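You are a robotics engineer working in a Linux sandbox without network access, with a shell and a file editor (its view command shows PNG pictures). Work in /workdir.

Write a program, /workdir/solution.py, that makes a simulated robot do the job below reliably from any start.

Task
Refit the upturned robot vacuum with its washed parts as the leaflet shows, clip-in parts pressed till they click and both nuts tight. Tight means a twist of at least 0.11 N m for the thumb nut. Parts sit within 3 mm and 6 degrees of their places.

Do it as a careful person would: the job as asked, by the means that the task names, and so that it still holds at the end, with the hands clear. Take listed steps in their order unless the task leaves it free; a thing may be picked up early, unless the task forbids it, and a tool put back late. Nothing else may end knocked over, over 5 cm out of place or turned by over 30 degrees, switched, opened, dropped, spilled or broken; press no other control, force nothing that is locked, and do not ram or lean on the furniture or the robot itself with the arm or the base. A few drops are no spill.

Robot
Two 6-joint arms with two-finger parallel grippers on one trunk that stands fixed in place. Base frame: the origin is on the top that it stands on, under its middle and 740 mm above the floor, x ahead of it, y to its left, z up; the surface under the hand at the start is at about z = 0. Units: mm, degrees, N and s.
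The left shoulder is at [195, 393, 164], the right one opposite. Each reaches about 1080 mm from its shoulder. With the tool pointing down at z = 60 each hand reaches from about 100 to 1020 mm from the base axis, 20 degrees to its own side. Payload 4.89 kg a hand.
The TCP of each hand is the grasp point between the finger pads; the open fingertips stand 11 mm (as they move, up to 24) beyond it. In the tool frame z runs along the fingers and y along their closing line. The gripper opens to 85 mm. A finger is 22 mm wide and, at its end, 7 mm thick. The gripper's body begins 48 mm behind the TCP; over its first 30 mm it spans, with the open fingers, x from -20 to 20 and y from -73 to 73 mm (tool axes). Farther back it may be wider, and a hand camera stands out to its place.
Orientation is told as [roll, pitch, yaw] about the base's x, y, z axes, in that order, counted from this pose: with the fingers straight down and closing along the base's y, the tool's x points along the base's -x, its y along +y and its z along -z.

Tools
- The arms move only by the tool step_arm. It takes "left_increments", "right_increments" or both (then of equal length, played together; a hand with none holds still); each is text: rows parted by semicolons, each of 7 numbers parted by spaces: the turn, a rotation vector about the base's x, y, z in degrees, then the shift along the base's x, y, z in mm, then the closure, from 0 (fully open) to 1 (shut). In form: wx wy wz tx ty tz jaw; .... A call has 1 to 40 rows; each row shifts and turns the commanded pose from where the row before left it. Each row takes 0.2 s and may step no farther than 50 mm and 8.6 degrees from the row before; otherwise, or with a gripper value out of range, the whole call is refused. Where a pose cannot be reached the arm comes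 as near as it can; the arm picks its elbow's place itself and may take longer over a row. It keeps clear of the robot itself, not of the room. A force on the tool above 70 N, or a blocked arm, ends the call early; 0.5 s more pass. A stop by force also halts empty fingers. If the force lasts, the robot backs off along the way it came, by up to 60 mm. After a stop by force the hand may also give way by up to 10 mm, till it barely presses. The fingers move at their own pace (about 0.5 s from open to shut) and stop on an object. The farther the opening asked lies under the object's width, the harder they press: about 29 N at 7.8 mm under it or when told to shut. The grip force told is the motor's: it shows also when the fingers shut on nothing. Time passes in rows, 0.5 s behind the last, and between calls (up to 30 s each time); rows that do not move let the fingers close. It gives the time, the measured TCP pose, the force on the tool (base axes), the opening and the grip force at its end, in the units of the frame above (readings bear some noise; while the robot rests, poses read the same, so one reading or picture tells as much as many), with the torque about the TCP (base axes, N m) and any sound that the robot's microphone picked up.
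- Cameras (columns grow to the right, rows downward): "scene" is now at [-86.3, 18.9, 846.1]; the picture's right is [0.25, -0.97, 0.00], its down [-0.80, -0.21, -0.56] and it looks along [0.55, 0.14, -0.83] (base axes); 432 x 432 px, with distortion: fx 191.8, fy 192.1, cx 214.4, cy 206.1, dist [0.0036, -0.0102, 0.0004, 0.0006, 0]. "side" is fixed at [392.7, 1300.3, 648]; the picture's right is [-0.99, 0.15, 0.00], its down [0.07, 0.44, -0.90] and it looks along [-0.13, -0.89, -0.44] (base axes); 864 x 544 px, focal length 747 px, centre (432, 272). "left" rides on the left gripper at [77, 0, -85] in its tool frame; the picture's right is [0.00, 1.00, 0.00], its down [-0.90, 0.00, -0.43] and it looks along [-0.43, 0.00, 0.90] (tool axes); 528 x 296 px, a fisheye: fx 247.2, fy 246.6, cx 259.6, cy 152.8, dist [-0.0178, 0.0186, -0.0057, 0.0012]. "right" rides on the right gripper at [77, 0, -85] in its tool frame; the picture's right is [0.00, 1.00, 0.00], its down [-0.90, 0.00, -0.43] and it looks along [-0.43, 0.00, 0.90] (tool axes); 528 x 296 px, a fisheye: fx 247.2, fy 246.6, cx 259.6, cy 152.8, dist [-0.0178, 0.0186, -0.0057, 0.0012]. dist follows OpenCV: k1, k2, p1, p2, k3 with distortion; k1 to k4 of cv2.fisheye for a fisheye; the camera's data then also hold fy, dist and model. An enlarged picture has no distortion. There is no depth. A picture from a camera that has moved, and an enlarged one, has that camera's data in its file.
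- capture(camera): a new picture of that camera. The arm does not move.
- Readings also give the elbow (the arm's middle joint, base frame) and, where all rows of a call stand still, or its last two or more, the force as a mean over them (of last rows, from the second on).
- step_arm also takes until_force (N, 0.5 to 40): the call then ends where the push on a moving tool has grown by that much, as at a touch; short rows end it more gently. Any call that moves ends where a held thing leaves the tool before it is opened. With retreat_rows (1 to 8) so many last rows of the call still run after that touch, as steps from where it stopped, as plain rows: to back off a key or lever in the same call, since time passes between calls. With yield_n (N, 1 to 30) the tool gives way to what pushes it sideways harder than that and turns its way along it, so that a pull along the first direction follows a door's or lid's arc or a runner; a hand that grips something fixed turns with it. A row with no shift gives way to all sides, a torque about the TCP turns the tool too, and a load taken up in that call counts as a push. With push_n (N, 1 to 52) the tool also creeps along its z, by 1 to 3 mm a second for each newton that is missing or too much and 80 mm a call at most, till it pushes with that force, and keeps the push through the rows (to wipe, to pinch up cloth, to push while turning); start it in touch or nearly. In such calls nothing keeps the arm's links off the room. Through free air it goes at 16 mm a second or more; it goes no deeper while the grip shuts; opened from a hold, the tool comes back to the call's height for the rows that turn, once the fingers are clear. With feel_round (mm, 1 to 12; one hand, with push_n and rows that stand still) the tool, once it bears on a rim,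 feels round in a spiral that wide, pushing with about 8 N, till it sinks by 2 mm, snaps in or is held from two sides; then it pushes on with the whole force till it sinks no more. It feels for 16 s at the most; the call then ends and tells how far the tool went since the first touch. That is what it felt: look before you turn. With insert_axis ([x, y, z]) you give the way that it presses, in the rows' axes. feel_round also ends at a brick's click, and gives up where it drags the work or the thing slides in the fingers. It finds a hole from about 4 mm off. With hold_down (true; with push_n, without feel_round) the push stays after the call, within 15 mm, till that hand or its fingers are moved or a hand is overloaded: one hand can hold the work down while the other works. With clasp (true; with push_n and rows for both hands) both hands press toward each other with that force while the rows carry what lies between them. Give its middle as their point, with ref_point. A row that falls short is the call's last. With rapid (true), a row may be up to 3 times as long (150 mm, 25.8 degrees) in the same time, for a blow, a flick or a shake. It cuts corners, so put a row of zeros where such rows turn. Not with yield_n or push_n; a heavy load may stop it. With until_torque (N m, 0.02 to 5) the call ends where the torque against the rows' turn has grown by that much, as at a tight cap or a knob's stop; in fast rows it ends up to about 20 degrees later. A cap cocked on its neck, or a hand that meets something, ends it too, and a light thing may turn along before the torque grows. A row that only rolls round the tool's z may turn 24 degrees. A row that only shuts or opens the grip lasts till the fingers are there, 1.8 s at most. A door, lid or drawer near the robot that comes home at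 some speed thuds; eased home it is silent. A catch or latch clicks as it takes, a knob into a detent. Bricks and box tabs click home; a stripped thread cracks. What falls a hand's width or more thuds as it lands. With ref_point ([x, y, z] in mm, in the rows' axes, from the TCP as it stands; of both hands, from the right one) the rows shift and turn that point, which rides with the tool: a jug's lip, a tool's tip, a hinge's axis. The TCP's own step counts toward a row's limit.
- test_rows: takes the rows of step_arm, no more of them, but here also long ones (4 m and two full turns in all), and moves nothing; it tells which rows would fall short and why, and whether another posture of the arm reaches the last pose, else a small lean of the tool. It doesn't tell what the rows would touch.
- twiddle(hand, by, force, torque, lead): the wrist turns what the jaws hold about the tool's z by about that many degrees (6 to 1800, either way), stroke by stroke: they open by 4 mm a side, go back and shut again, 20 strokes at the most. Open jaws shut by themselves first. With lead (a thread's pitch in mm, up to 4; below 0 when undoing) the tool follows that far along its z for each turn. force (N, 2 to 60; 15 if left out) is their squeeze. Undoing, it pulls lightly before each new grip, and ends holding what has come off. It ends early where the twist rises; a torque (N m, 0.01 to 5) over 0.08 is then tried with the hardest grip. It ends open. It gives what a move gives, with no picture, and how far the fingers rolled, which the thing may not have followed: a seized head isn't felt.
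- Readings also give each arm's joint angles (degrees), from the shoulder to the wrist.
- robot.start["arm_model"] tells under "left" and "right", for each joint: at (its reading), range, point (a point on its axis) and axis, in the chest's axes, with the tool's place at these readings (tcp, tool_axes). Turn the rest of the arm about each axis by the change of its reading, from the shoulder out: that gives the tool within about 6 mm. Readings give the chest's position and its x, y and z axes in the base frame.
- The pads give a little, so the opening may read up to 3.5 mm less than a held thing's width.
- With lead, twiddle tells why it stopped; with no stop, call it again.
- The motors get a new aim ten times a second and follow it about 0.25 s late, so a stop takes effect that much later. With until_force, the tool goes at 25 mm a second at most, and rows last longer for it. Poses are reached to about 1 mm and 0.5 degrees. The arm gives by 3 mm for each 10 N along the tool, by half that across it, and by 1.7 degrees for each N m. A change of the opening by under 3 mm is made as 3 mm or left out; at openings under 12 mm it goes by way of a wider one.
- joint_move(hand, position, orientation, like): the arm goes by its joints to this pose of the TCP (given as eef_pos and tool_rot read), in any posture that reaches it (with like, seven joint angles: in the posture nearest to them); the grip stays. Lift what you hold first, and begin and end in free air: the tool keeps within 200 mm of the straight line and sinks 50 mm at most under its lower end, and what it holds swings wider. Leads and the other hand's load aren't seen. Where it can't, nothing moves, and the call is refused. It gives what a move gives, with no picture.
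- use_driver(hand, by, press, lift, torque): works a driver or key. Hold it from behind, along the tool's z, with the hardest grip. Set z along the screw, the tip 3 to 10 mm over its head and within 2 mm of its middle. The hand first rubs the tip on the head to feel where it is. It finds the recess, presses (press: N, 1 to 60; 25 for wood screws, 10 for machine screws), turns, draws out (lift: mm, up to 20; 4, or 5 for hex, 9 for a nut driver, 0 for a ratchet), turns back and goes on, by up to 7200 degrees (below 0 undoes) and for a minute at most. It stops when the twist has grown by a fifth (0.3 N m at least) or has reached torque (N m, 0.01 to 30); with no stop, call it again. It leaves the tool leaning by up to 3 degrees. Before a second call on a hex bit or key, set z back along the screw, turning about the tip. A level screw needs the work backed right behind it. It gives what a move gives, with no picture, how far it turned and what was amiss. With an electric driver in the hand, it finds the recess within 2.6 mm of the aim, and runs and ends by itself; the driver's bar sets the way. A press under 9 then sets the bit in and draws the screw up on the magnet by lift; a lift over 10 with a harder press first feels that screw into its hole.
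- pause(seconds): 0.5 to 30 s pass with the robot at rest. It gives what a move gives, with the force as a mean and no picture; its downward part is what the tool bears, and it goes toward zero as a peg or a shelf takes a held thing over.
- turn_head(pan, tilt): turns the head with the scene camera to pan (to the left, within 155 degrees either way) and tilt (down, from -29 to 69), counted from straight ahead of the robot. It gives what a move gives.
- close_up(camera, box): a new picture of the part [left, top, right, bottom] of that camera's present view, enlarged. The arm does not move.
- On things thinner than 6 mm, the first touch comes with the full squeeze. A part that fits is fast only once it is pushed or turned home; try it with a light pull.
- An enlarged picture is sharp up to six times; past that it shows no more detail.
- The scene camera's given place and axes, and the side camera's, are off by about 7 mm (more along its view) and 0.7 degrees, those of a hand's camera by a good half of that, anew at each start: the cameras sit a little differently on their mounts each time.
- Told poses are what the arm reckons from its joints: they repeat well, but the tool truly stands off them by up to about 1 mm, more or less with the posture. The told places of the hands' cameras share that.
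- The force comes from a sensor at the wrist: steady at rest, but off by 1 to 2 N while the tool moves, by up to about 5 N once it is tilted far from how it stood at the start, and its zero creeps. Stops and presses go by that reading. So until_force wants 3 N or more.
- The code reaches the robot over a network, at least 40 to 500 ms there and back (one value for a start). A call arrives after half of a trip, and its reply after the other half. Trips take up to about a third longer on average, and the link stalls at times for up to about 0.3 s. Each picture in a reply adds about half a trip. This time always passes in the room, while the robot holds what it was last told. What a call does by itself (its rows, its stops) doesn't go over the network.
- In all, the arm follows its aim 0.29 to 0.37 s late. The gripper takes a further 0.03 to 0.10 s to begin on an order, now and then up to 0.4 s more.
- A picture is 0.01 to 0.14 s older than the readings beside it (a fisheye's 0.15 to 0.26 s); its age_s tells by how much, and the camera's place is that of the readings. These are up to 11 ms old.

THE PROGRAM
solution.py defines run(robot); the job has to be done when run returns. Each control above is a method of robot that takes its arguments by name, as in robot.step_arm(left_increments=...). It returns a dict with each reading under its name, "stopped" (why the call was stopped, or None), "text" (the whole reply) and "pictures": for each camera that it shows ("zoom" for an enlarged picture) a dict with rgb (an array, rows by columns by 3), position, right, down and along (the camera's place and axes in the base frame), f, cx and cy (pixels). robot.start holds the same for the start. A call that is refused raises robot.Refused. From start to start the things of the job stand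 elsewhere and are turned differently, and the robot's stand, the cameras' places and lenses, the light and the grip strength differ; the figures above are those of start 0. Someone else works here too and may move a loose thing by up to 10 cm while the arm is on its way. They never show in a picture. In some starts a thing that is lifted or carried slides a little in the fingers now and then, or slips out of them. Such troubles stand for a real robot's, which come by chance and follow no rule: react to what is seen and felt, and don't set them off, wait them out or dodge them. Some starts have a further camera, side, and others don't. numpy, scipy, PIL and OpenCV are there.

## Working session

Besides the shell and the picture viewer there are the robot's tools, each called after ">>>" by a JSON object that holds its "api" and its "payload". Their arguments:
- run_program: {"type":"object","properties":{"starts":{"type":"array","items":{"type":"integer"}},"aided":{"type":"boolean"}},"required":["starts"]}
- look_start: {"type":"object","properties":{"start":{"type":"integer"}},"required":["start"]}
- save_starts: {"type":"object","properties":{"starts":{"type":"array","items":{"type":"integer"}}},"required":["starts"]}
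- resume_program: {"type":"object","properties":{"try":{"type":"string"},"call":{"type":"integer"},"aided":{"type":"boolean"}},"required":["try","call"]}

Start 0 reads:
time: 0.0
left_eef_pos: [292.7, 894.3, 340.5]
left_tool_rot: [0.0, -0.1, 0.0]
left_wrist_force: [0.0, 0.0, 0.0]
left_wrist_torque: [0.0, 0.0, 0.0]
left_grip_width: 85.3
left_grip_force: 0.0
left_joint angles: [-78.6, 2.6, 0.0, 88.3, 90.9, 89.9, -78.6]
left_elbow: [71.1, 437.0, 589.0]
right_eef_pos: [552.8, -96.1, 290.6]
right_tool_rot: [0.0, 0.0, 0.0]
right_wrist_force: [0.0, 0.0, 0.0]
right_wrist_torque: [0.0, 0.0, 0.0]
right_grip_width: 85.3
right_grip_force: 0.1
right_joint angles: [20.2, 11.5, 0.0, 85.5, 97.0, 90.0, 20.2]
right_elbow: [137.0, -384.0, 579.9]
chest position: [0.1, 0.1, 164.0]
chest axes: [[1.0, 0.0, 0.0], [0.0, 1.0, 0.0], [0.0, 0.0, 1.0]]
head pan, tilt: [14.4, 55.6]
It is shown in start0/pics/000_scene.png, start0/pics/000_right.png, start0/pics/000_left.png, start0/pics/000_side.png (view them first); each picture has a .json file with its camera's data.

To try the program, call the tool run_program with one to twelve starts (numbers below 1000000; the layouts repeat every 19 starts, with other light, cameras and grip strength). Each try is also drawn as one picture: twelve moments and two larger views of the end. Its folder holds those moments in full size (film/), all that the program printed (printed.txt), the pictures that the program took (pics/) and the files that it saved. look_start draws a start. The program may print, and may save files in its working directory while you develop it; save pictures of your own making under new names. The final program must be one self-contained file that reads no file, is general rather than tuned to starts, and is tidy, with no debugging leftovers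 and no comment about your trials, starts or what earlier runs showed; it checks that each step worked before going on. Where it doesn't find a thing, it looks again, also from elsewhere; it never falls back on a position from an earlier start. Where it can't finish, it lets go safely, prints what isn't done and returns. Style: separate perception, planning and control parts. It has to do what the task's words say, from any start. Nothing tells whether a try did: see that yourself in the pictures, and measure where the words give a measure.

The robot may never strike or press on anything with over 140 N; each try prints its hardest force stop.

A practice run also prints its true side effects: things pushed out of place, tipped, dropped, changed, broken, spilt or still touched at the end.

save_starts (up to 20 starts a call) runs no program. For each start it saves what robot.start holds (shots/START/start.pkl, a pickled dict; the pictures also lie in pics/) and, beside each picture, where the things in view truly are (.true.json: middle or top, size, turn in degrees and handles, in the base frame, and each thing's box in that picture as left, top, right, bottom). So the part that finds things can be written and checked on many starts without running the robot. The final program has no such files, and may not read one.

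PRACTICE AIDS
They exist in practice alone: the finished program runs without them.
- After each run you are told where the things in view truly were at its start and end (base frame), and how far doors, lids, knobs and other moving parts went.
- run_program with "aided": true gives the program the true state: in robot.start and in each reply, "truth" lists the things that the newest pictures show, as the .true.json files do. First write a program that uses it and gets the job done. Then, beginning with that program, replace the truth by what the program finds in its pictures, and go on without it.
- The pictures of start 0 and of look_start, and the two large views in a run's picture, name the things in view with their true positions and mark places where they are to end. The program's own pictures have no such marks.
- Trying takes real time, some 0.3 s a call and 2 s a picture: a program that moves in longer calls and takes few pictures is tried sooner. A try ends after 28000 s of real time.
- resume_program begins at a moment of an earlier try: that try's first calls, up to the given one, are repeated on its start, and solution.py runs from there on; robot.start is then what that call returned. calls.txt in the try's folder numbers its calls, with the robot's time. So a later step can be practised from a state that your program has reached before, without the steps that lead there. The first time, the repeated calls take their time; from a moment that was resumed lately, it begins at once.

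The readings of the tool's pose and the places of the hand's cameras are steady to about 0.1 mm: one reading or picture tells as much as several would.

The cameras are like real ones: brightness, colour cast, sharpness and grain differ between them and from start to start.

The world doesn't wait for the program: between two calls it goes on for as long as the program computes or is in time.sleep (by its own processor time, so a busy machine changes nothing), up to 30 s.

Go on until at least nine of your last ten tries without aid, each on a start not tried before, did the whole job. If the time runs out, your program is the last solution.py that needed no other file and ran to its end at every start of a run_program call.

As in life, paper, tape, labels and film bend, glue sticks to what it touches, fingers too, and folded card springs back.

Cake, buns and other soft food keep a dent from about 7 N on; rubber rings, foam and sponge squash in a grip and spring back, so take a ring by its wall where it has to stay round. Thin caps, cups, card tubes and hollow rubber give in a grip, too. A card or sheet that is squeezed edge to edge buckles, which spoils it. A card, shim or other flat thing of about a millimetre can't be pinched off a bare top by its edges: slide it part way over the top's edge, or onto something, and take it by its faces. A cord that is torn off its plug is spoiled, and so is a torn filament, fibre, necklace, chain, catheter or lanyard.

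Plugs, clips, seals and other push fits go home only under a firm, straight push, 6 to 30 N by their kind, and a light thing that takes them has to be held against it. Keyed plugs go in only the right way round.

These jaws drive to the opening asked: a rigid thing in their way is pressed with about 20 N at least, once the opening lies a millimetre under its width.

```bash
cd /workdir; ls -laR . | head -50; cat start0/pics/*.json; nproc; python3 -V
```

```text
.:
total 16
drwxr-xr-x  4 agent agent 4096 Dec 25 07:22 .
drwxr-xr-x 22 root  root  4096 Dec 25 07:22 ..
drwxr-xr-x  2 agent agent 4096 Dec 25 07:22 pics
drwxr-xr-x  3 agent agent 4096 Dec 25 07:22 start0

./pics:
total 8
drwxr-xr-x 2 agent agent 4096 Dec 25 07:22 .
drwxr-xr-x 4 agent agent 4096 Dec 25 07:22 ..

./start0:
total 12
drwxr-xr-x 3 agent agent 4096 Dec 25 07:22 .
drwxr-xr-x 4 agent agent 4096 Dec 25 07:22 ..
drwxr-xr-x 2 agent agent 4096 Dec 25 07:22 pics

./start0/pics:
total 1468
drwxr-xr-x 2 agent agent   4096 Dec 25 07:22 .
drwxr-xr-x 3 agent agent   4096 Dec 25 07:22 ..
-rw-r--r-- 1 agent agent    269 Jan  1  1970 000_left.json
-rw-r--r-- 1 agent agent 257538 Jan  1  1970 000_left.png
-rw-r--r-- 1 agent agent    267 Jan  1  1970 000_right.json
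-rw-r--r-- 1 agent agent 272298 Jan  1  1970 000_right.png
-rw-r--r-- 1 agent agent    272 Jan  1  1970 000_scene.json
-rw-r--r-- 1 agent agent 267454 Jan  1  1970 000_scene.png
-rw-r--r-- 1 agent agent    196 Jan  1  1970 000_side.json
-rw-r--r-- 1 agent agent 673102 Jan  1  1970 000_side.png
{"position": [216.1, 894.2, 424.7], "right": [0.0003, 1.0, 0.0009], "down": [0.9016, -0.0006, 0.4326], "along": [0.4326, 0.0007, -0.9016], "f": 247.2, "cx": 259.6, "cy": 152.8, "fy": 246.6, "dist": [-0.0178, 0.0186, -0.0057, 0.0012], "model": "fisheye", "age_s": 0.172}{"position": [475.7, -95.9, 376.0], "right": [0.0006, 1.0, 0.0014], "down": [0.902, -0.0012, 0.4316], "along": [0.4316, 0.0009, -0.902], "f": 247.2, "cx": 259.6, "cy": 152.8, "fy": 246.6, "dist": [-0.0178, 0.0186, -0.0057, 0.0012], "model": "fisheye", "age_s": 0.207}{"position": [-86.3, 18.9, 846.1], "right": [0.2489, -0.9685, 0.0], "down": [-0.7992, -0.2053, -0.5649], "along": [0.5472, 0.1406, -0.8251], "f": 191.8, "cx": 214.4, "cy": 206.1, "fy": 192.1, "dist": [0.0036, -0.0102, 0.0004, 0.0006, 0], "model": "radial", "age_s": 0.044}{"position": [392.7, 1300.3, 648.0], "right": [-0.9892, 0.1469, 0.0], "down": [0.0653, 0.4395, -0.8959], "along": [-0.1316, -0.8861, -0.4443], "f": 747.3, "cx": 432.0, "cy": 272.0, "age_s": 0.096}2
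Python 3.13.15
```

View /workdir/start0/pics/000_scene.png

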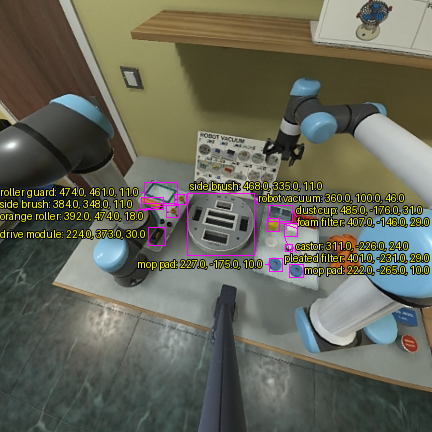

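View /workdir/start0/pics/000_right.png

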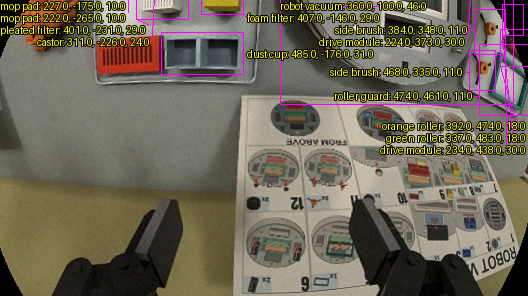

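View /workdir/start0/pics/000_left.png

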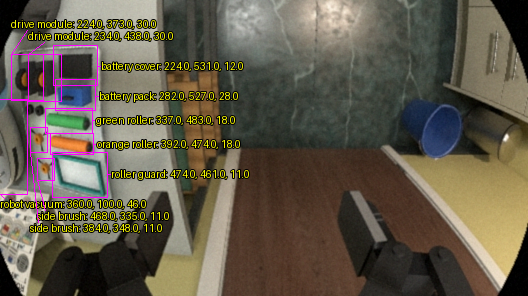

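View /workdir/start0/pics/000_side.png

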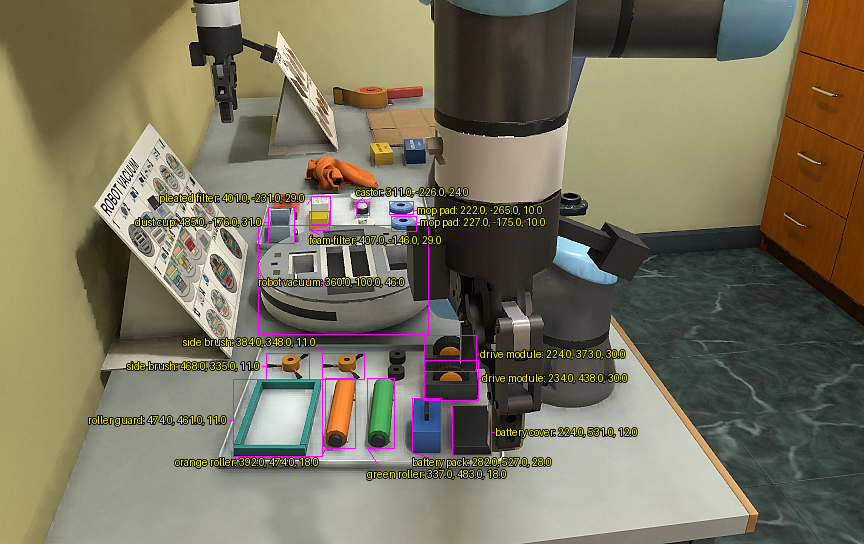

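>>> {"api": "save_starts", "payload": {"starts": [0,1,2,3,4,5,6,7,8,9,10,11,12,13,14,15,16,17,18]}}

```text
shots/0: start.pkl, pics/000_scene.true.json, pics/000_right.true.json, pics/000_left.true.json, pics/000_side.true.json
shots/1: start.pkl, pics/000_scene.true.json, pics/000_right.true.json, pics/000_left.true.json, pics/000_side.true.json
shots/2: start.pkl, pics/000_scene.true.json, pics/000_right.true.json, pics/000_left.true.json, pics/000_side.true.json
shots/3: start.pkl, pics/000_scene.true.json, pics/000_right.true.json, pics/000_left.true.json, pics/000_side.true.json
shots/4: start.pkl, pics/000_scene.true.json, pics/000_right.true.json, pics/000_left.true.json, pics/000_side.true.json
shots/5: start.pkl, pics/000_scene.true.json, pics/000_right.true.json, pics/000_left.true.json, pics/000_side.true.json
shots/6: start.pkl, pics/000_scene.true.json, pics/000_right.true.json, pics/000_left.true.json, pics/000_side.true.json
shots/7: start.pkl, pics/000_scene.true.json, pics/000_right.true.json, pics/000_left.true.json, pics/000_side.true.json
shots/8: start.pkl, pics/000_scene.true.json, pics/000_right.true.json, pics/000_left.true.json, pics/000_side.true.json
shots/9: start.pkl, pics/000_scene.true.json, pics/000_right.true.json, pics/000_left.true.json, pics/000_side.true.json
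shots/10: start.pkl, pics/000_scene.true.json, pics/000_right.true.json, pics/000_left.true.json, pics/000_side.true.json
shots/11: start.pkl, pics/000_scene.true.json, pics/000_right.true.json, pics/000_left.true.json, pics/000_side.true.json
shots/12: start.pkl, pics/000_scene.true.json, pics/000_right.true.json, pics/000_left.true.json, pics/000_side.true.json
shots/13: start.pkl, pics/000_scene.true.json, pics/000_right.true.json, pics/000_left.true.json, pics/000_side.true.json
shots/14: start.pkl, pics/000_scene.true.json, pics/000_right.true.json, pics/000_left.true.json, pics/000_side.true.json
shots/15: start.pkl, pics/000_scene.true.json, pics/000_right.true.json, pics/000_left.true.json, pics/000_side.true.json
shots/16: start.pkl, pics/000_scene.true.json, pics/000_right.true.json, pics/000_left.true.json, pics/000_side.true.json
shots/17: start.pkl, pics/000_scene.true.json, pics/000_right.true.json, pics/000_left.true.json, pics/000_side.true.json
shots/18: start.pkl, pics/000_scene.true.json, pics/000_right.true.json, pics/000_left.true.json, pics/000_side.true.json
```

>>> {"api": "look_start", "payload": {"start": 1}}

```text
time: 0.0
left_eef_pos: [501.1, 373.5, 303.5]
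left_tool_rot: [0.0, 0.0, 0.0]
left_wrist_force: [0.0, 0.0, 0.0]
left_wrist_torque: [0.0, 0.0, 0.0]
left_grip_width: 85.2
left_grip_force: 0.1
left_joint angles: [-11.5, -9.1, 0.0, 104.7, 95.6, 90.0, -11.5]
left_elbow: [-4.0, 399.9, 584.0]
right_eef_pos: [466.8, -87.6, 355.2]
right_tool_rot: [0.0, 0.0, 0.0]
right_wrist_force: [0.0, 0.0, 0.0]
right_wrist_torque: [0.0, 0.0, 0.0]
right_grip_width: 85.2
right_grip_force: 0.1
right_joint angles: [24.5, 2.1, 0.0, 86.6, 88.8, 90.0, 24.5]
right_elbow: [71.1, -406.9, 589.1]
chest position: [0.0, 0.1, 164.0]
chest axes: [[1.0, 0.0, 0.0], [0.0, 1.0, 0.0], [0.0, 0.0, 1.0]]
head pan, tilt: [8.5, 60.1]
pictures: runs/002_start1/pics/000_scene.png, runs/002_start1/pics/000_right.png, runs/002_start1/pics/000_left.png, runs/002_start1/pics/000_side.png
```

```bash
cd /workdir; cat shots/0/pics/000_scene.true.json; echo; python3 -c "
import pickle
s=pickle.load(open('shots/0/start.pkl','rb'))
for k,v in s.items():
    if k=='pictures':
        for c,p in v.items(): print(c,{a:(b if a!='rgb' else b.shape) for a,b in p.items()})
    else: print(k,repr(v))
"; pip list 2>/dev/null; free -g
```

```text
{"time_s": 0.0, "things": [{"name": "robot vacuum", "centre": [360.0, 100.0, 46.0], "size": [310.0, 310.0, 92.0], "yaw": -90.0, "tilt": 0, "foot_top_z": [0.0, 92.0], "box": [187, 193, 254, 255]}, {"name": "battery pack", "centre": [282.0, 527.0, 28.0], "size": [70.0, 36.0, 48.0], "yaw": -99.0, "tilt": 0, "foot_top_z": [4.0, 53.0]}, {"name": "orange roller", "centre": [392.0, 474.0, 18.0], "size": [128.0, 28.0, 28.0], "yaw": -99.0, "tilt": 0, "foot_top_z": [4.0, 32.0], "box": [141, 197, 163, 209]}, {"name": "green roller", "centre": [337.0, 483.0, 18.0], "size": [128.0, 28.0, 28.0], "yaw": -99.0, "tilt": 0, "foot_top_z": [4.0, 32.0]}, {"name":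 "side brush", "centre": [468.0, 335.0, 11.0], "size": [68.0, 59.0, 15.0], "yaw": -99.0, "tilt": 0, "foot_top_z": [4.0, 19.0], "box": [174, 194, 186, 204]}, {"name": "side brush", "centre": [384.0, 348.0, 11.0], "size": [68.0, 59.0, 15.0], "yaw": -99.0, "tilt": 0, "foot_top_z": [4.0, 19.0], "box": [166, 205, 178, 217]}, {"name": "dust cup", "centre": [485.0, -176.0, 31.0], "size": [104.0, 44.0, 54.0], "yaw": -94.0, "tilt": 0, "foot_top_z": [4.0, 58.0], "box": [268, 205, 292, 221]}, {"name": "foam filter", "centre": [407.0, -146.0, 29.0], "size": [44.0, 36.0, 49.0], "yaw": -94.0, "tilt": 0, "foot_top_z": [4.0, 53.0], "box": [267, 218, 279, 231]}, {"name": "pleated filter", "centre": [401.0, -231.0, 29.0], "size": [44.0, 36.0, 49.0], "yaw": -94.0, "tilt": 0, "foot_top_z": [4.0, 53.0], "box": [284, 223, 297, 236]}, {"name": "mop pad", "centre": [227.0, -175.0, 10.0], "size": [54.0, 54.0, 12.0], "yaw": -94.0, "tilt": 0, "foot_top_z": [4.0, 16.0], "box": [269, 258, 282, 271]}, {"name": "mop pad", "centre": [222.0, -265.0, 10.0], "size": [54.0, 54.0, 12.0], "yaw": -94.0, "tilt": 0, "foot_top_z": [4.0, 16.0], "box": [289, 264, 303, 277]}, {"name": "battery cover", "centre": [224.0, 531.0, 12.0], "size": [84.0, 48.0, 16.0], "yaw": -99.0, "tilt": 0, "foot_top_z": [4.0, 21.0]}, {"name": "drive module", "centre": [234.0, 438.0, 30.0], "size": [34.0, 76.0, 52.0], "yaw": -99.0, "tilt": 0, "foot_top_z": [4.0, 57.0]}, {"name": "drive module", "centre": [224.0, 373.0, 30.0], "size": [34.0, 76.0, 52.0], "yaw": -99.0, "tilt": 0, "foot_top_z": [4.0, 57.0], "box": [148, 227, 165, 245]}, {"name": "castor", "centre": [311.0, -226.0, 24.0], "size": [28.0, 28.0, 40.0], "yaw": -94.0, "tilt": 0, "foot_top_z": [4.0, 44.0], "box": [285, 244, 292, 251]}, {"name": "roller guard", "centre": [474.0, 461.0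, 11.0], "size": [152.0, 92.0, 14.0], "yaw": -99.0, "tilt": 0, "foot_top_z": [4.0, 18.0], "box": [144, 182, 177, 203]}]}
stopped None
text 'time: 0.0\nleft_eef_pos: [292.7, 894.3, 340.5]\nleft_tool_rot: [0.0, -0.1, 0.0]\nleft_wrist_force: [0.0, 0.0, 0.0]\nleft_wrist_torque: [0.0, 0.0, 0.0]\nleft_grip_width: 85.3\nleft_grip_force: 0.0\nleft_joint angles: [-78.6, 2.6, 0.0, 88.3, 90.9, 89.9, -78.6]\nleft_elbow: [71.1, 437.0, 589.0]\nright_eef_pos: [552.8, -96.1, 290.6]\nright_tool_rot: [0.0, 0.0, 0.0]\nright_wrist_force: [0.0, 0.0, 0.0]\nright_wrist_torque: [0.0, 0.0, 0.0]\nright_grip_width: 85.3\nright_grip_force: 0.1\nright_joint angles: [20.2, 11.5, 0.0, 85.5, 97.0, 90.0, 20.2]\nright_elbow: [137.0, -384.0, 579.9]\nchest position: [0.1, 0.1, 164.0]\nchest axes: [[1.0, 0.0, 0.0], [0.0, 1.0, 0.0], [0.0, 0.0, 1.0]]\nhead pan, tilt: [14.4, 55.6]'
time 0.0
left_eef_pos [292.7, 894.3, 340.5]
left_tool_rot [0.0, -0.1, 0.0]
left_wrist_force [0.0, 0.0, 0.0]
left_wrist_torque [0.0, 0.0, 0.0]
left_grip_width 85.3
left_grip_force 0.0
left_joint angles [-78.6, 2.6, 0.0, 88.3, 90.9, 89.9, -78.6]
left_elbow [71.1, 437.0, 589.0]
right_eef_pos [552.8, -96.1, 290.6]
right_tool_rot [0.0, 0.0, 0.0]
right_wrist_force [0.0, 0.0, 0.0]
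right_wrist_torque [0.0, 0.0, 0.0]
right_grip_width 85.3
right_grip_force 0.1
right_joint angles [20.2, 11.5, 0.0, 85.5, 97.0, 90.0, 20.2]
right_elbow [137.0, -384.0, 579.9]
chest position [0.1, 0.1, 164.0]
chest axes [[1.0, 0.0, 0.0], [0.0, 1.0, 0.0], [0.0, 0.0, 1.0]]
head pan, tilt [14.4, 55.6]
scene {'position': array([-86.3,  18.9, 846.1]), 'right': array([ 0.2489, -0.9685,  0.    ]), 'down': array([-0.7992, -0.2053, -0.5649]), 'along': array([ 0.5472,  0.1406, -0.8251]), 'f': 191.8, 'cx': 214.4, 'cy': 206.1, 'fy': 192.1, 'dist': array([ 0.0036, -0.0102,  0.0004,  0.0006,  0.    ]), 'model': 'radial', 'age_s': 0.044, 'rgb': (432, 432, 3)}
right {'position': array([475.7, -95.9, 376. ]), 'right': array([6.0e-04, 1.0e+00, 1.4e-03]), 'down': array([ 0.902 , -0.0012,  0.4316]), 'along': array([ 4.316e-01,  9.000e-04, -9.020e-01]), 'f': 247.2, 'cx': 259.6, 'cy': 152.8, 'fy': 246.6, 'dist': array([-0.0178,  0.0186, -0.0057,  0.0012]), 'model': 'fisheye', 'age_s': 0.207, 'rgb': (296, 528, 3)}
left {'position': array([216.1, 894.2, 424.7]), 'right': array([3.e-04, 1.e+00, 9.e-04]), 'down': array([ 9.016e-01, -6.000e-04,  4.326e-01]), 'along': array([ 4.326e-01,  7.000e-04, -9.016e-01]), 'f': 247.2, 'cx': 259.6, 'cy': 152.8, 'fy': 246.6, 'dist': array([-0.0178,  0.0186, -0.0057,  0.0012]), 'model': 'fisheye', 'age_s': 0.172, 'rgb': (296, 528, 3)}
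side {'position': array([ 392.7, 1300.3,  648. ]), 'right': array([-0.9892,  0.1469,  0.    ]), 'down': array([ 0.0653,  0.4395, -0.8959]), 'along': array([-0.1316, -0.8861, -0.4443]), 'f': 747.3, 'cx': 432.0, 'cy': 272.0, 'age_s': 0.096, 'rgb': (544, 864, 3)}
arm_model {'left': {'at': [-78.6, 2.57, 0.0, 88.33, 90.9, 89.93, -78.58], 'range': [[-170.0, 170.0], [-95.0, 112.0], [0.0, 0.0], [2.0, 164.0], [-66.0, 273.0], [-170.0, 170.0], [-175.0, 175.0]], 'point': [[60.0, 420.0, 0.0], [195.3, 392.7, 0.0], [195.3, 392.7, 0.0], [70.6, 437.3, 424.6], [148.1, 821.5, 418.4], [272.6, 796.4, 418.4], [292.5, 894.4, 318.4]], 'axis': [[0.0, 0.0, -1.0], [-0.9803, 0.1977, 0.0], [0.0, 0.0, 0.0], [-0.9803, 0.1977, 0.0], [0.9803, -0.1977, 0.0], [0.1977, 0.9803, -0.0001], [-0.0012, 0.0003, 1.0]], 'slides': [False, False, False, False, False, False, False], 'tcp': [292.7, 894.4, 176.4], 'tool_axes': [[-1.0, -0.0003, -0.0012], [-0.0003, 1.0, -0.0003], [0.0012, -0.0003, -1.0]]}, 'right': {'at': [20.18, 11.54, 0.0, 85.47, 97.03, 89.99, 20.17], 'range': [[-170.0, 170.0], [-95.0, 112.0], [0.0, 0.0], [2.0, 164.0], [-66.0, 273.0], [-170.0, 170.0], [-175.0, 175.0]], 'point': [[60.0, -420.0, 0.0], [12.4, -290.5, 0.0], [12.4, -290.5, 0.0], [137.4, -384.1, 416.4], [502.6, -249.8, 368.5], [458.8, -130.6, 368.5], [552.6, -96.1, 268.6]], 'axis': [[0.0, 0.0, 1.0], [-0.345, 0.9386, 0.0], [0.0, 0.0, 0.0], [-0.345, 0.9386, 0.0], [0.345, -0.9386, 0.0], [-0.9386, -0.345, -0.0002], [0.0001, 0.0003, -1.0]], 'slides': [False, False, False, False, False, False, False], 'tcp': [552.7, -96.1, 126.5], 'tool_axes': [[-1.0, -0.0002, -0.0001], [-0.0002, 1.0, 0.0003], [0.0001, 0.0003, -1.0]]}}
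               total        used        free      shared  buff/cache   available
Mem:               3           0           3           0           0           3
Swap:              0           0           0
```

View /workdir/runs/002_start1/pics/000_scene.png

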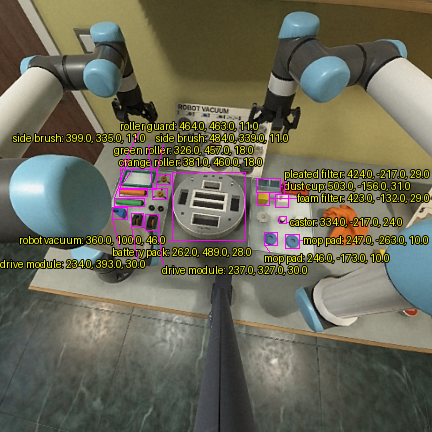

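View /workdir/runs/002_start1/pics/000_side.png

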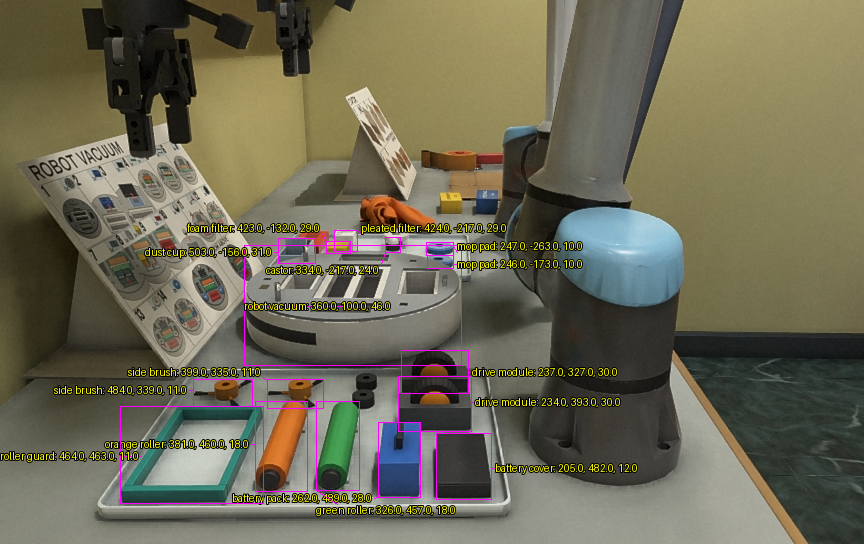

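```bash
cd /workdir; cat > tab.py <<'E'
import json,glob,pickle
for s in range(19):
    T={}
    for f in glob.glob(f'shots/{s}/pics/*.true.json'):
        for t in json.load(open(f))['things']:
            T[(t['name'],tuple(t['centre']))]=t
    st=pickle.load(open(f'shots/{s}/start.pkl','rb'))
    print('==',s,st['left_eef_pos'],st['left_tool_rot'],st['right_eef_pos'],st['right_tool_rot'],st['head pan, tilt'],list(st['pictures']), st['chest position'])
    for k in sorted(T):
        t=T[k]; print('   ',t['name'],t['centre'],t['size'],t['yaw'],{a:b for a,b in t.items() if a not in('name','centre','size','yaw','tilt','box','foot_top_z')} or '')
E
python3 tab.py | head -75; python3 tab.py | grep -E "==|robot vac|dust cup|guard"
```

```text
== 0 [292.7, 894.3, 340.5] [0.0, -0.1, 0.0] [552.8, -96.1, 290.6] [0.0, 0.0, 0.0] [14.4, 55.6] ['scene', 'right', 'left', 'side'] [0.1, 0.1, 164.0]
    battery cover [224.0, 531.0, 12.0] [84.0, 48.0, 16.0] -99.0 
    battery pack [282.0, 527.0, 28.0] [70.0, 36.0, 48.0] -99.0 
    castor [311.0, -226.0, 24.0] [28.0, 28.0, 40.0] -94.0 
    drive module [224.0, 373.0, 30.0] [34.0, 76.0, 52.0] -99.0 
    drive module [234.0, 438.0, 30.0] [34.0, 76.0, 52.0] -99.0 
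    dust cup [485.0, -176.0, 31.0] [104.0, 44.0, 54.0] -94.0 
    foam filter [407.0, -146.0, 29.0] [44.0, 36.0, 49.0] -94.0 
    green roller [337.0, 483.0, 18.0] [128.0, 28.0, 28.0] -99.0 
    mop pad [222.0, -265.0, 10.0] [54.0, 54.0, 12.0] -94.0 
    mop pad [227.0, -175.0, 10.0] [54.0, 54.0, 12.0] -94.0 
    orange roller [392.0, 474.0, 18.0] [128.0, 28.0, 28.0] -99.0 
    pleated filter [401.0, -231.0, 29.0] [44.0, 36.0, 49.0] -94.0 
    robot vacuum [360.0, 100.0, 46.0] [310.0, 310.0, 92.0] -90.0 
    roller guard [474.0, 461.0, 11.0] [152.0, 92.0, 14.0] -99.0 
    side brush [384.0, 348.0, 11.0] [68.0, 59.0, 15.0] -99.0 
    side brush [468.0, 335.0, 11.0] [68.0, 59.0, 15.0] -99.0 
== 1 [501.1, 373.5, 303.5] [0.0, 0.0, 0.0] [466.8, -87.6, 355.2] [0.0, 0.0, 0.0] [8.5, 60.1] ['scene', 'right', 'left', 'side'] [0.0, 0.1, 164.0]
    battery cover [205.0, 482.0, 12.0] [84.0, 48.0, 16.0] -87.0 
    battery pack [262.0, 489.0, 28.0] [70.0, 36.0, 48.0] -87.0 
    castor [334.0, -217.0, 24.0] [28.0, 28.0, 40.0] -90.0 
    drive module [234.0, 393.0, 30.0] [34.0, 76.0, 52.0] -87.0 
    drive module [237.0, 327.0, 30.0] [34.0, 76.0, 52.0] -87.0 
    dust cup [503.0, -156.0, 31.0] [104.0, 44.0, 54.0] -90.0 
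    foam filter [423.0, -132.0, 29.0] [44.0, 36.0, 49.0] -90.0 
    green roller [326.0, 457.0, 18.0] [128.0, 28.0, 28.0] -87.0 
    mop pad [246.0, -173.0, 10.0] [54.0, 54.0, 12.0] -90.0 
    mop pad [247.0, -263.0, 10.0] [54.0, 54.0, 12.0] -90.0 
    orange roller [381.0, 460.0, 18.0] [128.0, 28.0, 28.0] -87.0 
    pleated filter [424.0, -217.0, 29.0] [44.0, 36.0, 49.0] -90.0 
    robot vacuum [360.0, 100.0, 46.0] [310.0, 310.0, 92.0] -90.0 
    roller guard [464.0, 463.0, 11.0] [152.0, 92.0, 14.0] -87.0 
    side brush [399.0, 335.0, 11.0] [68.0, 59.0, 15.0] -87.0 
    side brush [484.0, 339.0, 11.0] [68.0, 59.0, 15.0] -87.0 
== 2 [252.8, 906.2, 304.0] [0.0, 0.0, 0.0] [560.3, -31.0, 311.8] [0.0, 0.0, 0.0] [13.7, 62.4] ['scene', 'right', 'left', 'side'] [-0.1, -0.1, 164.1]
    battery cover [215.0, 533.0, 12.0] [84.0, 48.0, 16.0] -87.0 
    battery pack [273.0, 540.0, 28.0] [70.0, 36.0, 48.0] -87.0 
    castor [328.0, -183.0, 24.0] [28.0, 28.0, 40.0] -93.0 
    drive module [244.0, 444.0, 30.0] [34.0, 76.0, 52.0] -87.0 
    drive module [247.0, 378.0, 30.0] [34.0, 76.0, 52.0] -87.0 
    dust cup [500.0, -130.0, 31.0] [104.0, 44.0, 54.0] -93.0 
    foam filter [421.0, -102.0, 29.0] [44.0, 36.0, 49.0] -93.0 
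    green roller [336.0, 508.0, 18.0] [128.0, 28.0, 28.0] -87.0 
    mop pad [239.0, -224.0, 10.0] [54.0, 54.0, 12.0] -93.0 
    mop pad [243.0, -134.0, 10.0] [54.0, 54.0, 12.0] -93.0 
    orange roller [391.0, 510.0, 18.0] [128.0, 28.0, 28.0] -87.0 
    pleated filter [418.0, -187.0, 29.0] [44.0, 36.0, 49.0] -93.0 
    robot vacuum [360.0, 150.0, 46.0] [310.0, 310.0, 92.0] -90.0 
    roller guard [474.0, 514.0, 11.0] [152.0, 92.0, 14.0] -87.0 
    side brush [409.0, 386.0, 11.0] [68.0, 59.0, 15.0] -87.0 
    side brush [494.0, 390.0, 11.0] [68.0, 59.0, 15.0] -87.0 
== 3 [514.7, 222.9, 351.6] [0.0, 0.0, -0.1] [606.0, -238.7, 334.9] [0.1, 0.0, 0.0] [2.0, 58.0] ['scene', 'right', 'left', 'side'] [0.0, 0.2, 163.9]
    battery cover [211.0, 391.0, 12.0] [84.0, 48.0, 16.0] -89.0 
    battery pack [269.0, 398.0, 28.0] [70.0, 36.0, 48.0] -89.0 
    castor [321.0, -333.0, 24.0] [28.0, 28.0, 40.0] -87.0 
    drive module [238.0, 302.0, 30.0] [34.0, 76.0, 52.0] -89.0 
    drive module [240.0, 236.0, 30.0] [34.0, 76.0, 52.0] -89.0 
    dust cup [487.0, -263.0, 31.0] [104.0, 44.0, 54.0] -87.0 
    foam filter [406.0, -243.0, 29.0] [44.0, 36.0, 49.0] -87.0 
    green roller [332.0, 364.0, 18.0] [128.0, 28.0, 28.0] -89.0 
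    mop pad [231.0, -292.0, 10.0] [54.0, 54.0, 12.0] -87.0 
    mop pad [236.0, -382.0, 10.0] [54.0, 54.0, 12.0] -87.0 
    orange roller [387.0, 365.0, 18.0] [128.0, 28.0, 28.0] -89.0 
    pleated filter [410.0, -328.0, 29.0] [44.0, 36.0, 49.0] -87.0 
    robot vacuum [360.0, 0.0, 46.0] [310.0, 310.0, 92.0] -90.0 
    roller guard [470.0, 367.0, 11.0] [152.0, 92.0, 14.0] -89.0 
    side brush [402.0, 241.0, 11.0] [68.0, 59.0, 15.0] -89.0 
    side brush [487.0, 243.0, 11.0] [68.0, 59.0, 15.0] -89.0 
== 4 [617.5, 416.7, 312.9] [0.1, -0.1, 0.1] [550.5, -107.4, 275.6] [0.0, 0.0, 0.0] [6.3, 57.0] ['scene', 'right', 'left', 'side'] [0.1, -0.1, 164.0]
    battery cover [180.0, 430.0, 12.0] [84.0, 48.0, 16.0] -90.0 
    battery pack [238.0, 435.0, 28.0] [70.0, 36.0, 48.0] -90.0 
    castor [275.0, -283.0, 24.0] [28.0, 28.0, 40.0] -87.0 
    drive module [205.0, 274.0, 30.0] [34.0, 76.0, 52.0] -90.0 
    drive module [205.0, 340.0, 30.0] [34.0, 76.0, 52.0] -90.0 
    dust cup [441.0, -213.0, 31.0] [104.0, 44.0, 54.0] -87.0 
== 0 [292.7, 894.3, 340.5] [0.0, -0.1, 0.0] [552.8, -96.1, 290.6] [0.0, 0.0, 0.0] [14.4, 55.6] ['scene', 'right', 'left', 'side'] [0.1, 0.1, 164.0]
    dust cup [485.0, -176.0, 31.0] [104.0, 44.0, 54.0] -94.0 
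    robot vacuum [360.0, 100.0, 46.0] [310.0, 310.0, 92.0] -90.0 
    roller guard [474.0, 461.0, 11.0] [152.0, 92.0, 14.0] -99.0 
== 1 [501.1, 373.5, 303.5] [0.0, 0.0, 0.0] [466.8, -87.6, 355.2] [0.0, 0.0, 0.0] [8.5, 60.1] ['scene', 'right', 'left', 'side'] [0.0, 0.1, 164.0]
    dust cup [503.0, -156.0, 31.0] [104.0, 44.0, 54.0] -90.0 
    robot vacuum [360.0, 100.0, 46.0] [310.0, 310.0, 92.0] -90.0 
    roller guard [464.0, 463.0, 11.0] [152.0, 92.0, 14.0] -87.0 
== 2 [252.8, 906.2, 304.0] [0.0, 0.0, 0.0] [560.3, -31.0, 311.8] [0.0, 0.0, 0.0] [13.7, 62.4] ['scene', 'right', 'left', 'side'] [-0.1, -0.1, 164.1]
    dust cup [500.0, -130.0, 31.0] [104.0, 44.0, 54.0] -93.0 
    robot vacuum [360.0, 150.0, 46.0] [310.0, 310.0, 92.0] -90.0 
    roller guard [474.0, 514.0, 11.0] [152.0, 92.0, 14.0] -87.0 
== 3 [514.7, 222.9, 351.6] [0.0, 0.0, -0.1] [606.0, -238.7, 334.9] [0.1, 0.0, 0.0] [2.0, 58.0] ['scene', 'right', 'left', 'side'] [0.0, 0.2, 163.9]
    dust cup [487.0, -263.0, 31.0] [104.0, 44.0, 54.0] -87.0 
    robot vacuum [360.0, 0.0, 46.0] [310.0, 310.0, 92.0] -90.0 
    roller guard [470.0, 367.0, 11.0] [152.0, 92.0, 14.0] -89.0 
== 4 [617.5, 416.7, 312.9] [0.1, -0.1, 0.1] [550.5, -107.4, 275.6] [0.0, 0.0, 0.0] [6.3, 57.0] ['scene', 'right', 'left', 'side'] [0.1, -0.1, 164.0]
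    dust cup [441.0, -213.0, 31.0] [104.0, 44.0, 54.0] -87.0 
    robot vacuum [310.0, 50.0, 46.0] [310.0, 310.0, 92.0] -90.0 
    roller guard [438.0, 400.0, 11.0] [152.0, 92.0, 14.0] -90.0 
== 5 [222.4, 768.7, 356.1] [0.0, 0.0, 0.0] [469.8, -67.2, 370.5] [0.0, 0.0, 0.0] [10.2, 52.6] ['scene', 'right', 'left', 'side'] [0.0, 0.1, 163.9]
    dust cup [494.0, -153.0, 31.0] [104.0, 44.0, 54.0] -88.0 
    robot vacuum [360.0, 100.0, 46.0] [310.0, 310.0, 92.0] -90.0 
    roller guard [462.0, 455.0, 11.0] [152.0, 92.0, 14.0] -91.0 
== 6 [507.0, 240.4, 338.3] [-0.1, 0.0, -0.1] [519.2, -212.6, 312.5] [0.0, 0.0, 0.0] [5.7, 56.3] ['scene', 'right', 'left', 'side'] [0.0, -0.1, 164.1]
    dust cup [483.0, -260.0, 31.0] [104.0, 44.0, 54.0] -91.0 
    robot vacuum [360.0, 0.0, 46.0] [310.0, 310.0, 92.0] -90.0 
    roller guard [474.0, 355.0, 11.0] [152.0, 92.0, 14.0] -94.0 
== 7 [647.1, 444.5, 296.5] [0.0, 0.0, 0.0] [556.8, -72.3, 289.7] [0.0, 0.0, -0.1] [12.7, 54.6] ['scene', 'right', 'left', 'side'] [-0.1, 0.1, 164.0]
    dust cup [498.0, -168.0, 31.0] [104.0, 44.0, 54.0] -90.0 
    robot vacuum [360.0, 100.0, 46.0] [310.0, 310.0, 92.0] -90.0 
    roller guard [488.0, 450.0, 11.0] [152.0, 92.0, 14.0] -90.0 
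== 8 [634.0, 310.7, 338.4] [0.0, -0.1, -0.1] [457.6, -126.5, 359.6] [0.0, 0.0, 0.0] [0.2, 67.4] ['scene', 'right', 'left', 'side'] [-0.0, -0.0, 164.1]
    dust cup [484.0, -258.0, 31.0] [104.0, 44.0, 54.0] -89.0 
    robot vacuum [360.0, 0.0, 46.0] [310.0, 310.0, 92.0] -90.0 
    roller guard [473.0, 353.0, 11.0] [152.0, 92.0, 14.0] -94.0 
== 9 [593.5, 238.5, 324.0] [0.0, 0.0, 0.0] [511.6, -230.4, 296.1] [0.0, 0.1, 0.1] [3.7, 52.6] ['scene', 'right', 'left', 'side'] [-0.0, -0.1, 164.0]
    dust cup [484.0, -287.0, 31.0] [104.0, 44.0, 54.0] -95.0 
    robot vacuum [360.0, 0.0, 46.0] [310.0, 310.0, 92.0] -90.0 
    roller guard [464.0, 369.0, 11.0] [152.0, 92.0, 14.0] -92.0 
== 10 [639.4, 320.0, 290.4] [0.0, 0.0, 0.0] [428.0, -205.2, 368.5] [0.0, 0.0, 0.0] [6.8, 62.4] ['scene', 'right', 'left', 'side'] [-0.0, -0.2, 164.1]
    dust cup [505.0, -250.0, 31.0] [104.0, 44.0, 54.0] -90.0 
    robot vacuum [334.0, 1.0, 46.0] [310.0, 310.0, 92.0] -89.0 
    roller guard [482.0, 357.0, 11.0] [152.0, 92.0, 14.0] -89.0 
== 11 [195.5, 796.1, 286.0] [0.1, 0.0, 0.0] [560.5, -24.3, 262.3] [0.0, 0.0, 0.0] [13.1, 60.3] ['scene', 'right', 'left', 'side'] [-0.0, -0.0, 164.1]
    dust cup [476.0, -101.0, 31.0] [104.0, 44.0, 54.0] -86.0 
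    robot vacuum [360.0, 150.0, 46.0] [310.0, 310.0, 92.0] -90.0 
    roller guard [461.0, 498.0, 11.0] [152.0, 92.0, 14.0] -91.0 
== 12 [205.7, 765.3, 320.2] [-0.1, 0.0, -0.1] [474.5, -3.4, 282.3] [0.0, 0.0, 0.0] [13.5, 62.8] ['scene', 'right', 'left', 'side'] [0.0, 0.2, 164.0]
    dust cup [505.0, -150.0, 31.0] [104.0, 44.0, 54.0] -90.0 
    robot vacuum [360.0, 100.0, 46.0] [310.0, 310.0, 92.0] -90.0 
    roller guard [455.0, 476.0, 11.0] [152.0, 92.0, 14.0] -85.0 
== 13 [525.2, 197.4, 349.3] [0.0, 0.0, 0.0] [426.8, -206.3, 369.2] [0.0, 0.1, 0.0] [6.8, 55.9] ['scene', 'right', 'left', 'side'] [0.1, 0.1, 164.0]
    dust cup [484.0, -280.0, 31.0] [104.0, 44.0, 54.0] -91.0 
    robot vacuum [351.0, 3.0, 46.0] [310.0, 310.0, 92.0] -90.0 
    roller guard [472.0, 375.0, 11.0] [152.0, 92.0, 14.0] -90.0 
== 14 [504.0, 246.1, 291.6] [0.0, 0.0, 0.0] [439.5, -177.7, 367.2] [0.0, 0.0, 0.1] [0.0, 59.6] ['scene', 'right', 'left', 'side'] [0.0, 0.1, 163.9]
    dust cup [488.0, -258.0, 31.0] [104.0, 44.0, 54.0] -89.0 
    robot vacuum [360.0, 0.0, 46.0] [310.0, 310.0, 92.0] -90.0 
    roller guard [472.0, 365.0, 11.0] [152.0, 92.0, 14.0] -89.0 
== 15 [649.9, 470.4, 320.1] [0.2, 0.0, -0.1] [542.9, -142.4, 356.6] [0.0, -0.1, 0.0] [8.0, 63.0] ['scene', 'right', 'left', 'side'] [-0.0, 0.2, 164.2]
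    dust cup [485.0, -222.0, 31.0] [104.0, 44.0, 54.0] -88.0 
    robot vacuum [360.0, 50.0, 46.0] [310.0, 310.0, 92.0] -90.0 
    roller guard [458.0, 431.0, 11.0] [152.0, 92.0, 14.0] -84.0 
== 16 [501.3, 252.2, 303.6] [0.0, 0.0, 0.0] [532.8, -175.6, 303.0] [0.0, 0.0, 0.0] [3.6, 50.8] ['scene', 'right', 'left', 'side'] [0.1, 0.1, 164.1]
    dust cup [492.0, -268.0, 31.0] [104.0, 44.0, 54.0] -91.0 
    robot vacuum [360.0, 0.0, 46.0] [310.0, 310.0, 92.0] -90.0 
    roller guard [467.0, 379.0, 11.0] [152.0, 92.0, 14.0] -86.0 
== 17 [516.0, 219.3, 322.5] [0.0, 0.0, 0.0] [602.4, -260.3, 278.8] [0.0, 0.0, 0.0] [6.1, 61.5] ['scene', 'right', 'left', 'side'] [0.1, 0.0, 164.2]
    dust cup [482.0, -255.0, 31.0] [104.0, 44.0, 54.0] -90.0 
    robot vacuum [355.0, -3.0, 46.0] [310.0, 310.0, 92.0] -90.0 
    roller guard [471.0, 354.0, 11.0] [152.0, 92.0, 14.0] -93.0 
== 18 [159.2, 783.8, 369.9] [-0.1, 0.1, -0.2] [513.0, -281.9, 271.8] [0.0, 0.0, 0.0] [12.6, 65.0] ['scene', 'right', 'left', 'side'] [-0.0, 0.1, 164.1]
    dust cup [446.0, -129.0, 31.0] [104.0, 44.0, 54.0] -92.0 
    robot vacuum [306.0, 150.0, 46.0] [310.0, 310.0, 92.0] -90.0 
    roller guard [438.0, 500.0, 11.0] [152.0, 92.0, 14.0] -90.0 Traceback (most recent call last):
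  File "/workdir/tab.py", line 8, in <module>
    print('==',s,st['left_eef_pos'],st['left_tool_rot'],st['right_eef_pos'],st['right_tool_rot'],st['head pan, tilt'],list(st['pictures']), st['chest position'])
    ~~~~~^^^^^^^^^^^^^^^^^^^^^^^^^^^^^^^^^^^^^^^^^^^^^^^^^^^^^^^^^^^^^^^^^^^^^^^^^^^^^^^^^^^^^^^^^^^^^^^^^^^^^^^^^^^^^^^^^^^^^^^^^^^^^^^^^^^^^^^^^^^^^^^^^^^^^^^^
BrokenPipeError: [Errno 32] Broken pipe
```

```bash
cd /workdir; cat > lib0.py <<'E'
import numpy as np, pickle
from scipy.spatial.transform import Rotation as Rot
R0=np.diag([-1.,1,-1])
def rpy(r,p,y): return Rot.from_euler('xyz',[r,p,y],degrees=True).as_matrix()@R0
class Arm:
    def __init__(s,robot,side,shared):
        s.robot=robot; s.side=side; s.sh=shared; s.jaw=0.0
    @property
    def last(s): return s.sh['last']
    @property
    def pos(s): return np.array(s.last[s.side+'_eef_pos'],float)
    @property
    def R(s): return rpy(*s.last[s.side+'_tool_rot'])
    @property
    def force(s): return np.array(s.last[s.side+'_wrist_force'],float)
    @property
    def width(s): return s.last[s.side+'_grip_width']
    def rows(s,rows,**kw):
        t='; '.join(' '.join('%.3f'%v for v in r) for r in rows)
        r=s.robot.step_arm(**{s.side+'_increments':t},**kw)
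        s.sh['last']=r
        if r['stopped']: print('STOPPED',r['stopped'])
        return r
    def go(s,p,R=None,step=40,**kw):
        p=np.array(p,float)
        w=np.zeros(3) if R is None else np.degrees(Rot.from_matrix(R@s.R.T).as_rotvec())
        d=p-s.pos
        n=int(max(1,np.ceil(np.linalg.norm(d)/step),np.ceil(np.linalg.norm(w)/8)))
        rows=[[*(w/n),*(d/n),s.jaw]]*n
        for i in range(0,n,40): r=s.rows(rows[i:i+40],**kw)
        return r
E
cat > ex1.py <<'E'
def run(robot):
    sh={'last':robot.start}
    L=Arm(robot,'left',sh); Rr=Arm(robot,'right',sh)
    r=Rr.go([440,100,260],rpy(0,-30,0)); print(r['text']); print(r.keys(), r['pictures'].keys())
    robot.capture(camera='right')
    for box in ([130,0,400,150],[130,100,400,250]):
        r=robot.close_up(camera='right',box=box)
        print(r['text'], {k:(v if k!='rgb' else v.shape) for k,v in r['pictures']['zoom'].items()})
    r=robot.close_up(camera='scene',box=[190,120,290,200])
    print(r['text'], {k:(v if k!='rgb' else v.shape) for k,v in r['pictures']['zoom'].items()})
    r=robot.close_up(camera='side',box=[80,110,280,370])
    r=Rr.go([390,100,260],rpy(0,25,0)); print(r['text'])
    robot.capture(camera='right')
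    r=robot.close_up(camera='right',box=[130,20,400,280])
    r=Rr.go([390,-200,260],rpy(0,25,0)); print(r['text'])
    robot.capture(camera='right')
    r=robot.close_up(camera='right',box=[130,20,400,280])
    r=L.go([390,450,260],rpy(0,25,0)); print(r['text'])
    robot.capture(camera='left')
    r=robot.close_up(camera='left',box=[130,20,400,280])
E
cat lib0.py ex1.py > solution.py
```

```text
(no output)
```

>>> {"api": "run_program", "payload": {"starts": [0], "aided": true}}

```text
start 0: the program ran to its end; ended at 13 s after 15 calls; force stops 0; side effects: none; picture: runs/003_start0/film.png
truly, at the start (base frame, mm): robot vacuum middle [360.0, 100.0, 46.0], turned -90.0 degrees; battery pack middle [282.0, 527.0, 28.0], turned -99.0 degrees; orange roller middle [392.0, 474.0, 18.0], turned -99.0 degrees; green roller middle [337.0, 483.0, 18.0], turned -99.0 degrees; side brush middle [468.0, 335.0, 11.0], turned -99.0 degrees; side brush middle [384.0, 348.0, 11.0], turned -99.0 degrees; dust cup middle [485.0, -176.0, 31.0], turned -94.0 degrees; foam filter middle [407.0, -146.0, 29.0], turned -94.0 degrees; pleated filter middle [401.0, -231.0, 29.0], turned -94.0 degrees; mop pad middle [227.0, -175.0, 10.0], turned -94.0 degrees; mop pad middle [222.0, -265.0, 10.0], turned -94.0 degrees; battery cover middle [224.0, 531.0, 12.0], turned -99.0 degrees; drive module middle [234.0, 438.0, 30.0], turned -99.0 degrees; drive module middle [224.0, 373.0, 30.0], turned -99.0 degrees; castor middle [311.0, -226.0, 24.0], turned -94.0 degrees; roller guard middle [474.0, 461.0, 11.0], turned -99.0 degrees
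truly, at the end (base frame, mm): robot vacuum middle [360.0, 100.0, 46.0], turned -90.0 degrees; battery pack middle [282.0, 527.0, 28.0], turned -99.0 degrees; orange roller middle [392.0, 474.0, 18.0], turned -99.0 degrees; green roller middle [337.0, 483.0, 18.0], turned -99.0 degrees; side brush middle [468.0, 335.0, 11.0], turned -99.0 degrees; side brush middle [384.0, 348.0, 11.0], turned -99.0 degrees; dust cup middle [485.0, -176.0, 31.0], turned -94.0 degrees; foam filter middle [407.0, -146.0, 29.0], turned -94.0 degrees; pleated filter middle [401.0, -231.0, 29.0], turned -94.0 degrees; mop pad middle [227.0, -175.0, 10.0], turned -94.0 degrees; mop pad middle [222.0, -265.0, 10.0], turned -94.0 degrees; battery cover middle [224.0, 531.0, 12.0], turned -99.0 degrees; drive module middle [234.0, 438.0, 30.0], turned -99.0 degrees; drive module middle [224.0, 373.0, 30.0], turned -99.0 degrees; castor middle [311.0, -226.0, 24.0], turned -94.0 degrees; roller guard middle [474.0, 461.0, 11.0], turned -99.0 degrees
'down': array([-0.7992, -0.2053, -0.5649]), 'along': array([ 0.5472,  0.1406, -0.8251]), 'f': 829.1, 'cx': 105.5, 'cy': 414.7, 'age_s': 0.018, 'rgb': (432, 432, 3)}
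time: 5.5
left_eef_pos: [292.7, 894.3, 340.5]
left_tool_rot: [0.0, -0.1, 0.0]
left_wrist_force: [-0.3, -0.1, 0.2]
left_wrist_torque: [0.01, -0.05, 0.0]
left_grip_width: 85.3
left_grip_force: 0.1
left_joint angles: [-78.6, 2.6, 0.0, 88.3, 90.9, 89.9, -78.6]
left_elbow: [71.1, 437.0, 589.0]
right_eef_pos: [390.2, 99.3, 260.9]
right_tool_rot: [0.5, 24.8, 0.1]
right_wrist_force: [1.1, -0.1, -0.2]
right_wrist_torque: [0.01, 0.19, -0.01]
right_grip_width: 85.3
right_grip_force: 0.1
right_joint angles: [38.7, 24.5, 0.0, 71.0, 75.8, 74.4, 36.0]
right_elbow: [192.9, -305.1, 551.2]
right joints allow a turn about the tool's z of: [140.0, -210.0]
chest position: [0.1, 0.1, 164.0]
chest axes: [[1.0, 0.0, 0.0], [0.0, 1.0, 0.0], [0.0, 0.0, 1.0]]
head pan, tilt: [14.4, 55.6]
time: 8.4
left_eef_pos: [292.8, 894.2, 340.4]
left_tool_rot: [0.0, -0.1, 0.0]
left_wrist_force: [0.0, -0.1, -0.2]
left_wrist_torque: [0.01, -0.01, -0.01]
left_grip_width: 85.3
left_grip_force: 0.1
left_joint angles: [-78.6, 2.6, 0.0, 88.3, 90.9, 89.9, -78.6]
left_elbow: [71.1, 437.0, 589.0]
right_eef_pos: [390.1, -199.9, 259.1]
right_tool_rot: [0.0, 25.4, -0.4]
right_wrist_force: [1.0, 0.0, -0.8]
right_wrist_torque: [-0.03, 0.21, 0.0]
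right_grip_width: 85.3
right_grip_force: 0.0
right_joint angles: [10.8, -1.3, 0.0, 101.4, 75.2, 85.2, 10.1]
right_elbow: [49.0, -414.9, 589.0]
right joints allow a turn about the tool's z of: [160.0, -180.0]
chest position: [0.1, 0.1, 164.0]
chest axes: [[1.0, -0.0001, 0.0], [0.0001, 1.0, 0.0], [0.0, 0.0, 1.0]]
head pan, tilt: [14.4, 55.6]
time: 12.1
left_eef_pos: [389.6, 450.1, 260.2]
left_tool_rot: [0.4, 25.0, 0.2]
left_wrist_force: [0.2, -0.5, 1.4]
left_wrist_torque: [0.02, -0.03, 0.0]
left_grip_width: 85.3
left_grip_force: 0.0
left_joint angles: [-21.8, -9.0, 0.0, 108.6, 76.2, 99.4, -19.8]
left_elbow: [0.8, 389.1, 584.1]
right_eef_pos: [390.3, -199.6, 259.1]
right_tool_rot: [-0.2, 25.4, -0.4]
right_wrist_force: [0.5, -0.1, -0.7]
right_wrist_torque: [-0.01, 0.14, -0.01]
right_grip_width: 85.3
right_grip_force: 0.1
right_joint angles: [11.0, -1.2, 0.0, 101.3, 75.1, 85.4, 10.3]
right_elbow: [50.0, -414.9, 589.1]
left joints allow a turn about the tool's z of: [150.0, -190.0]
chest position: [0.1, 0.1, 164.0]
chest axes: [[1.0, -0.0001, 0.0], [0.0001, 1.0, 0.0], [0.0, 0.0, 1.0]]
head pan, tilt: [14.4, 55.6]
```

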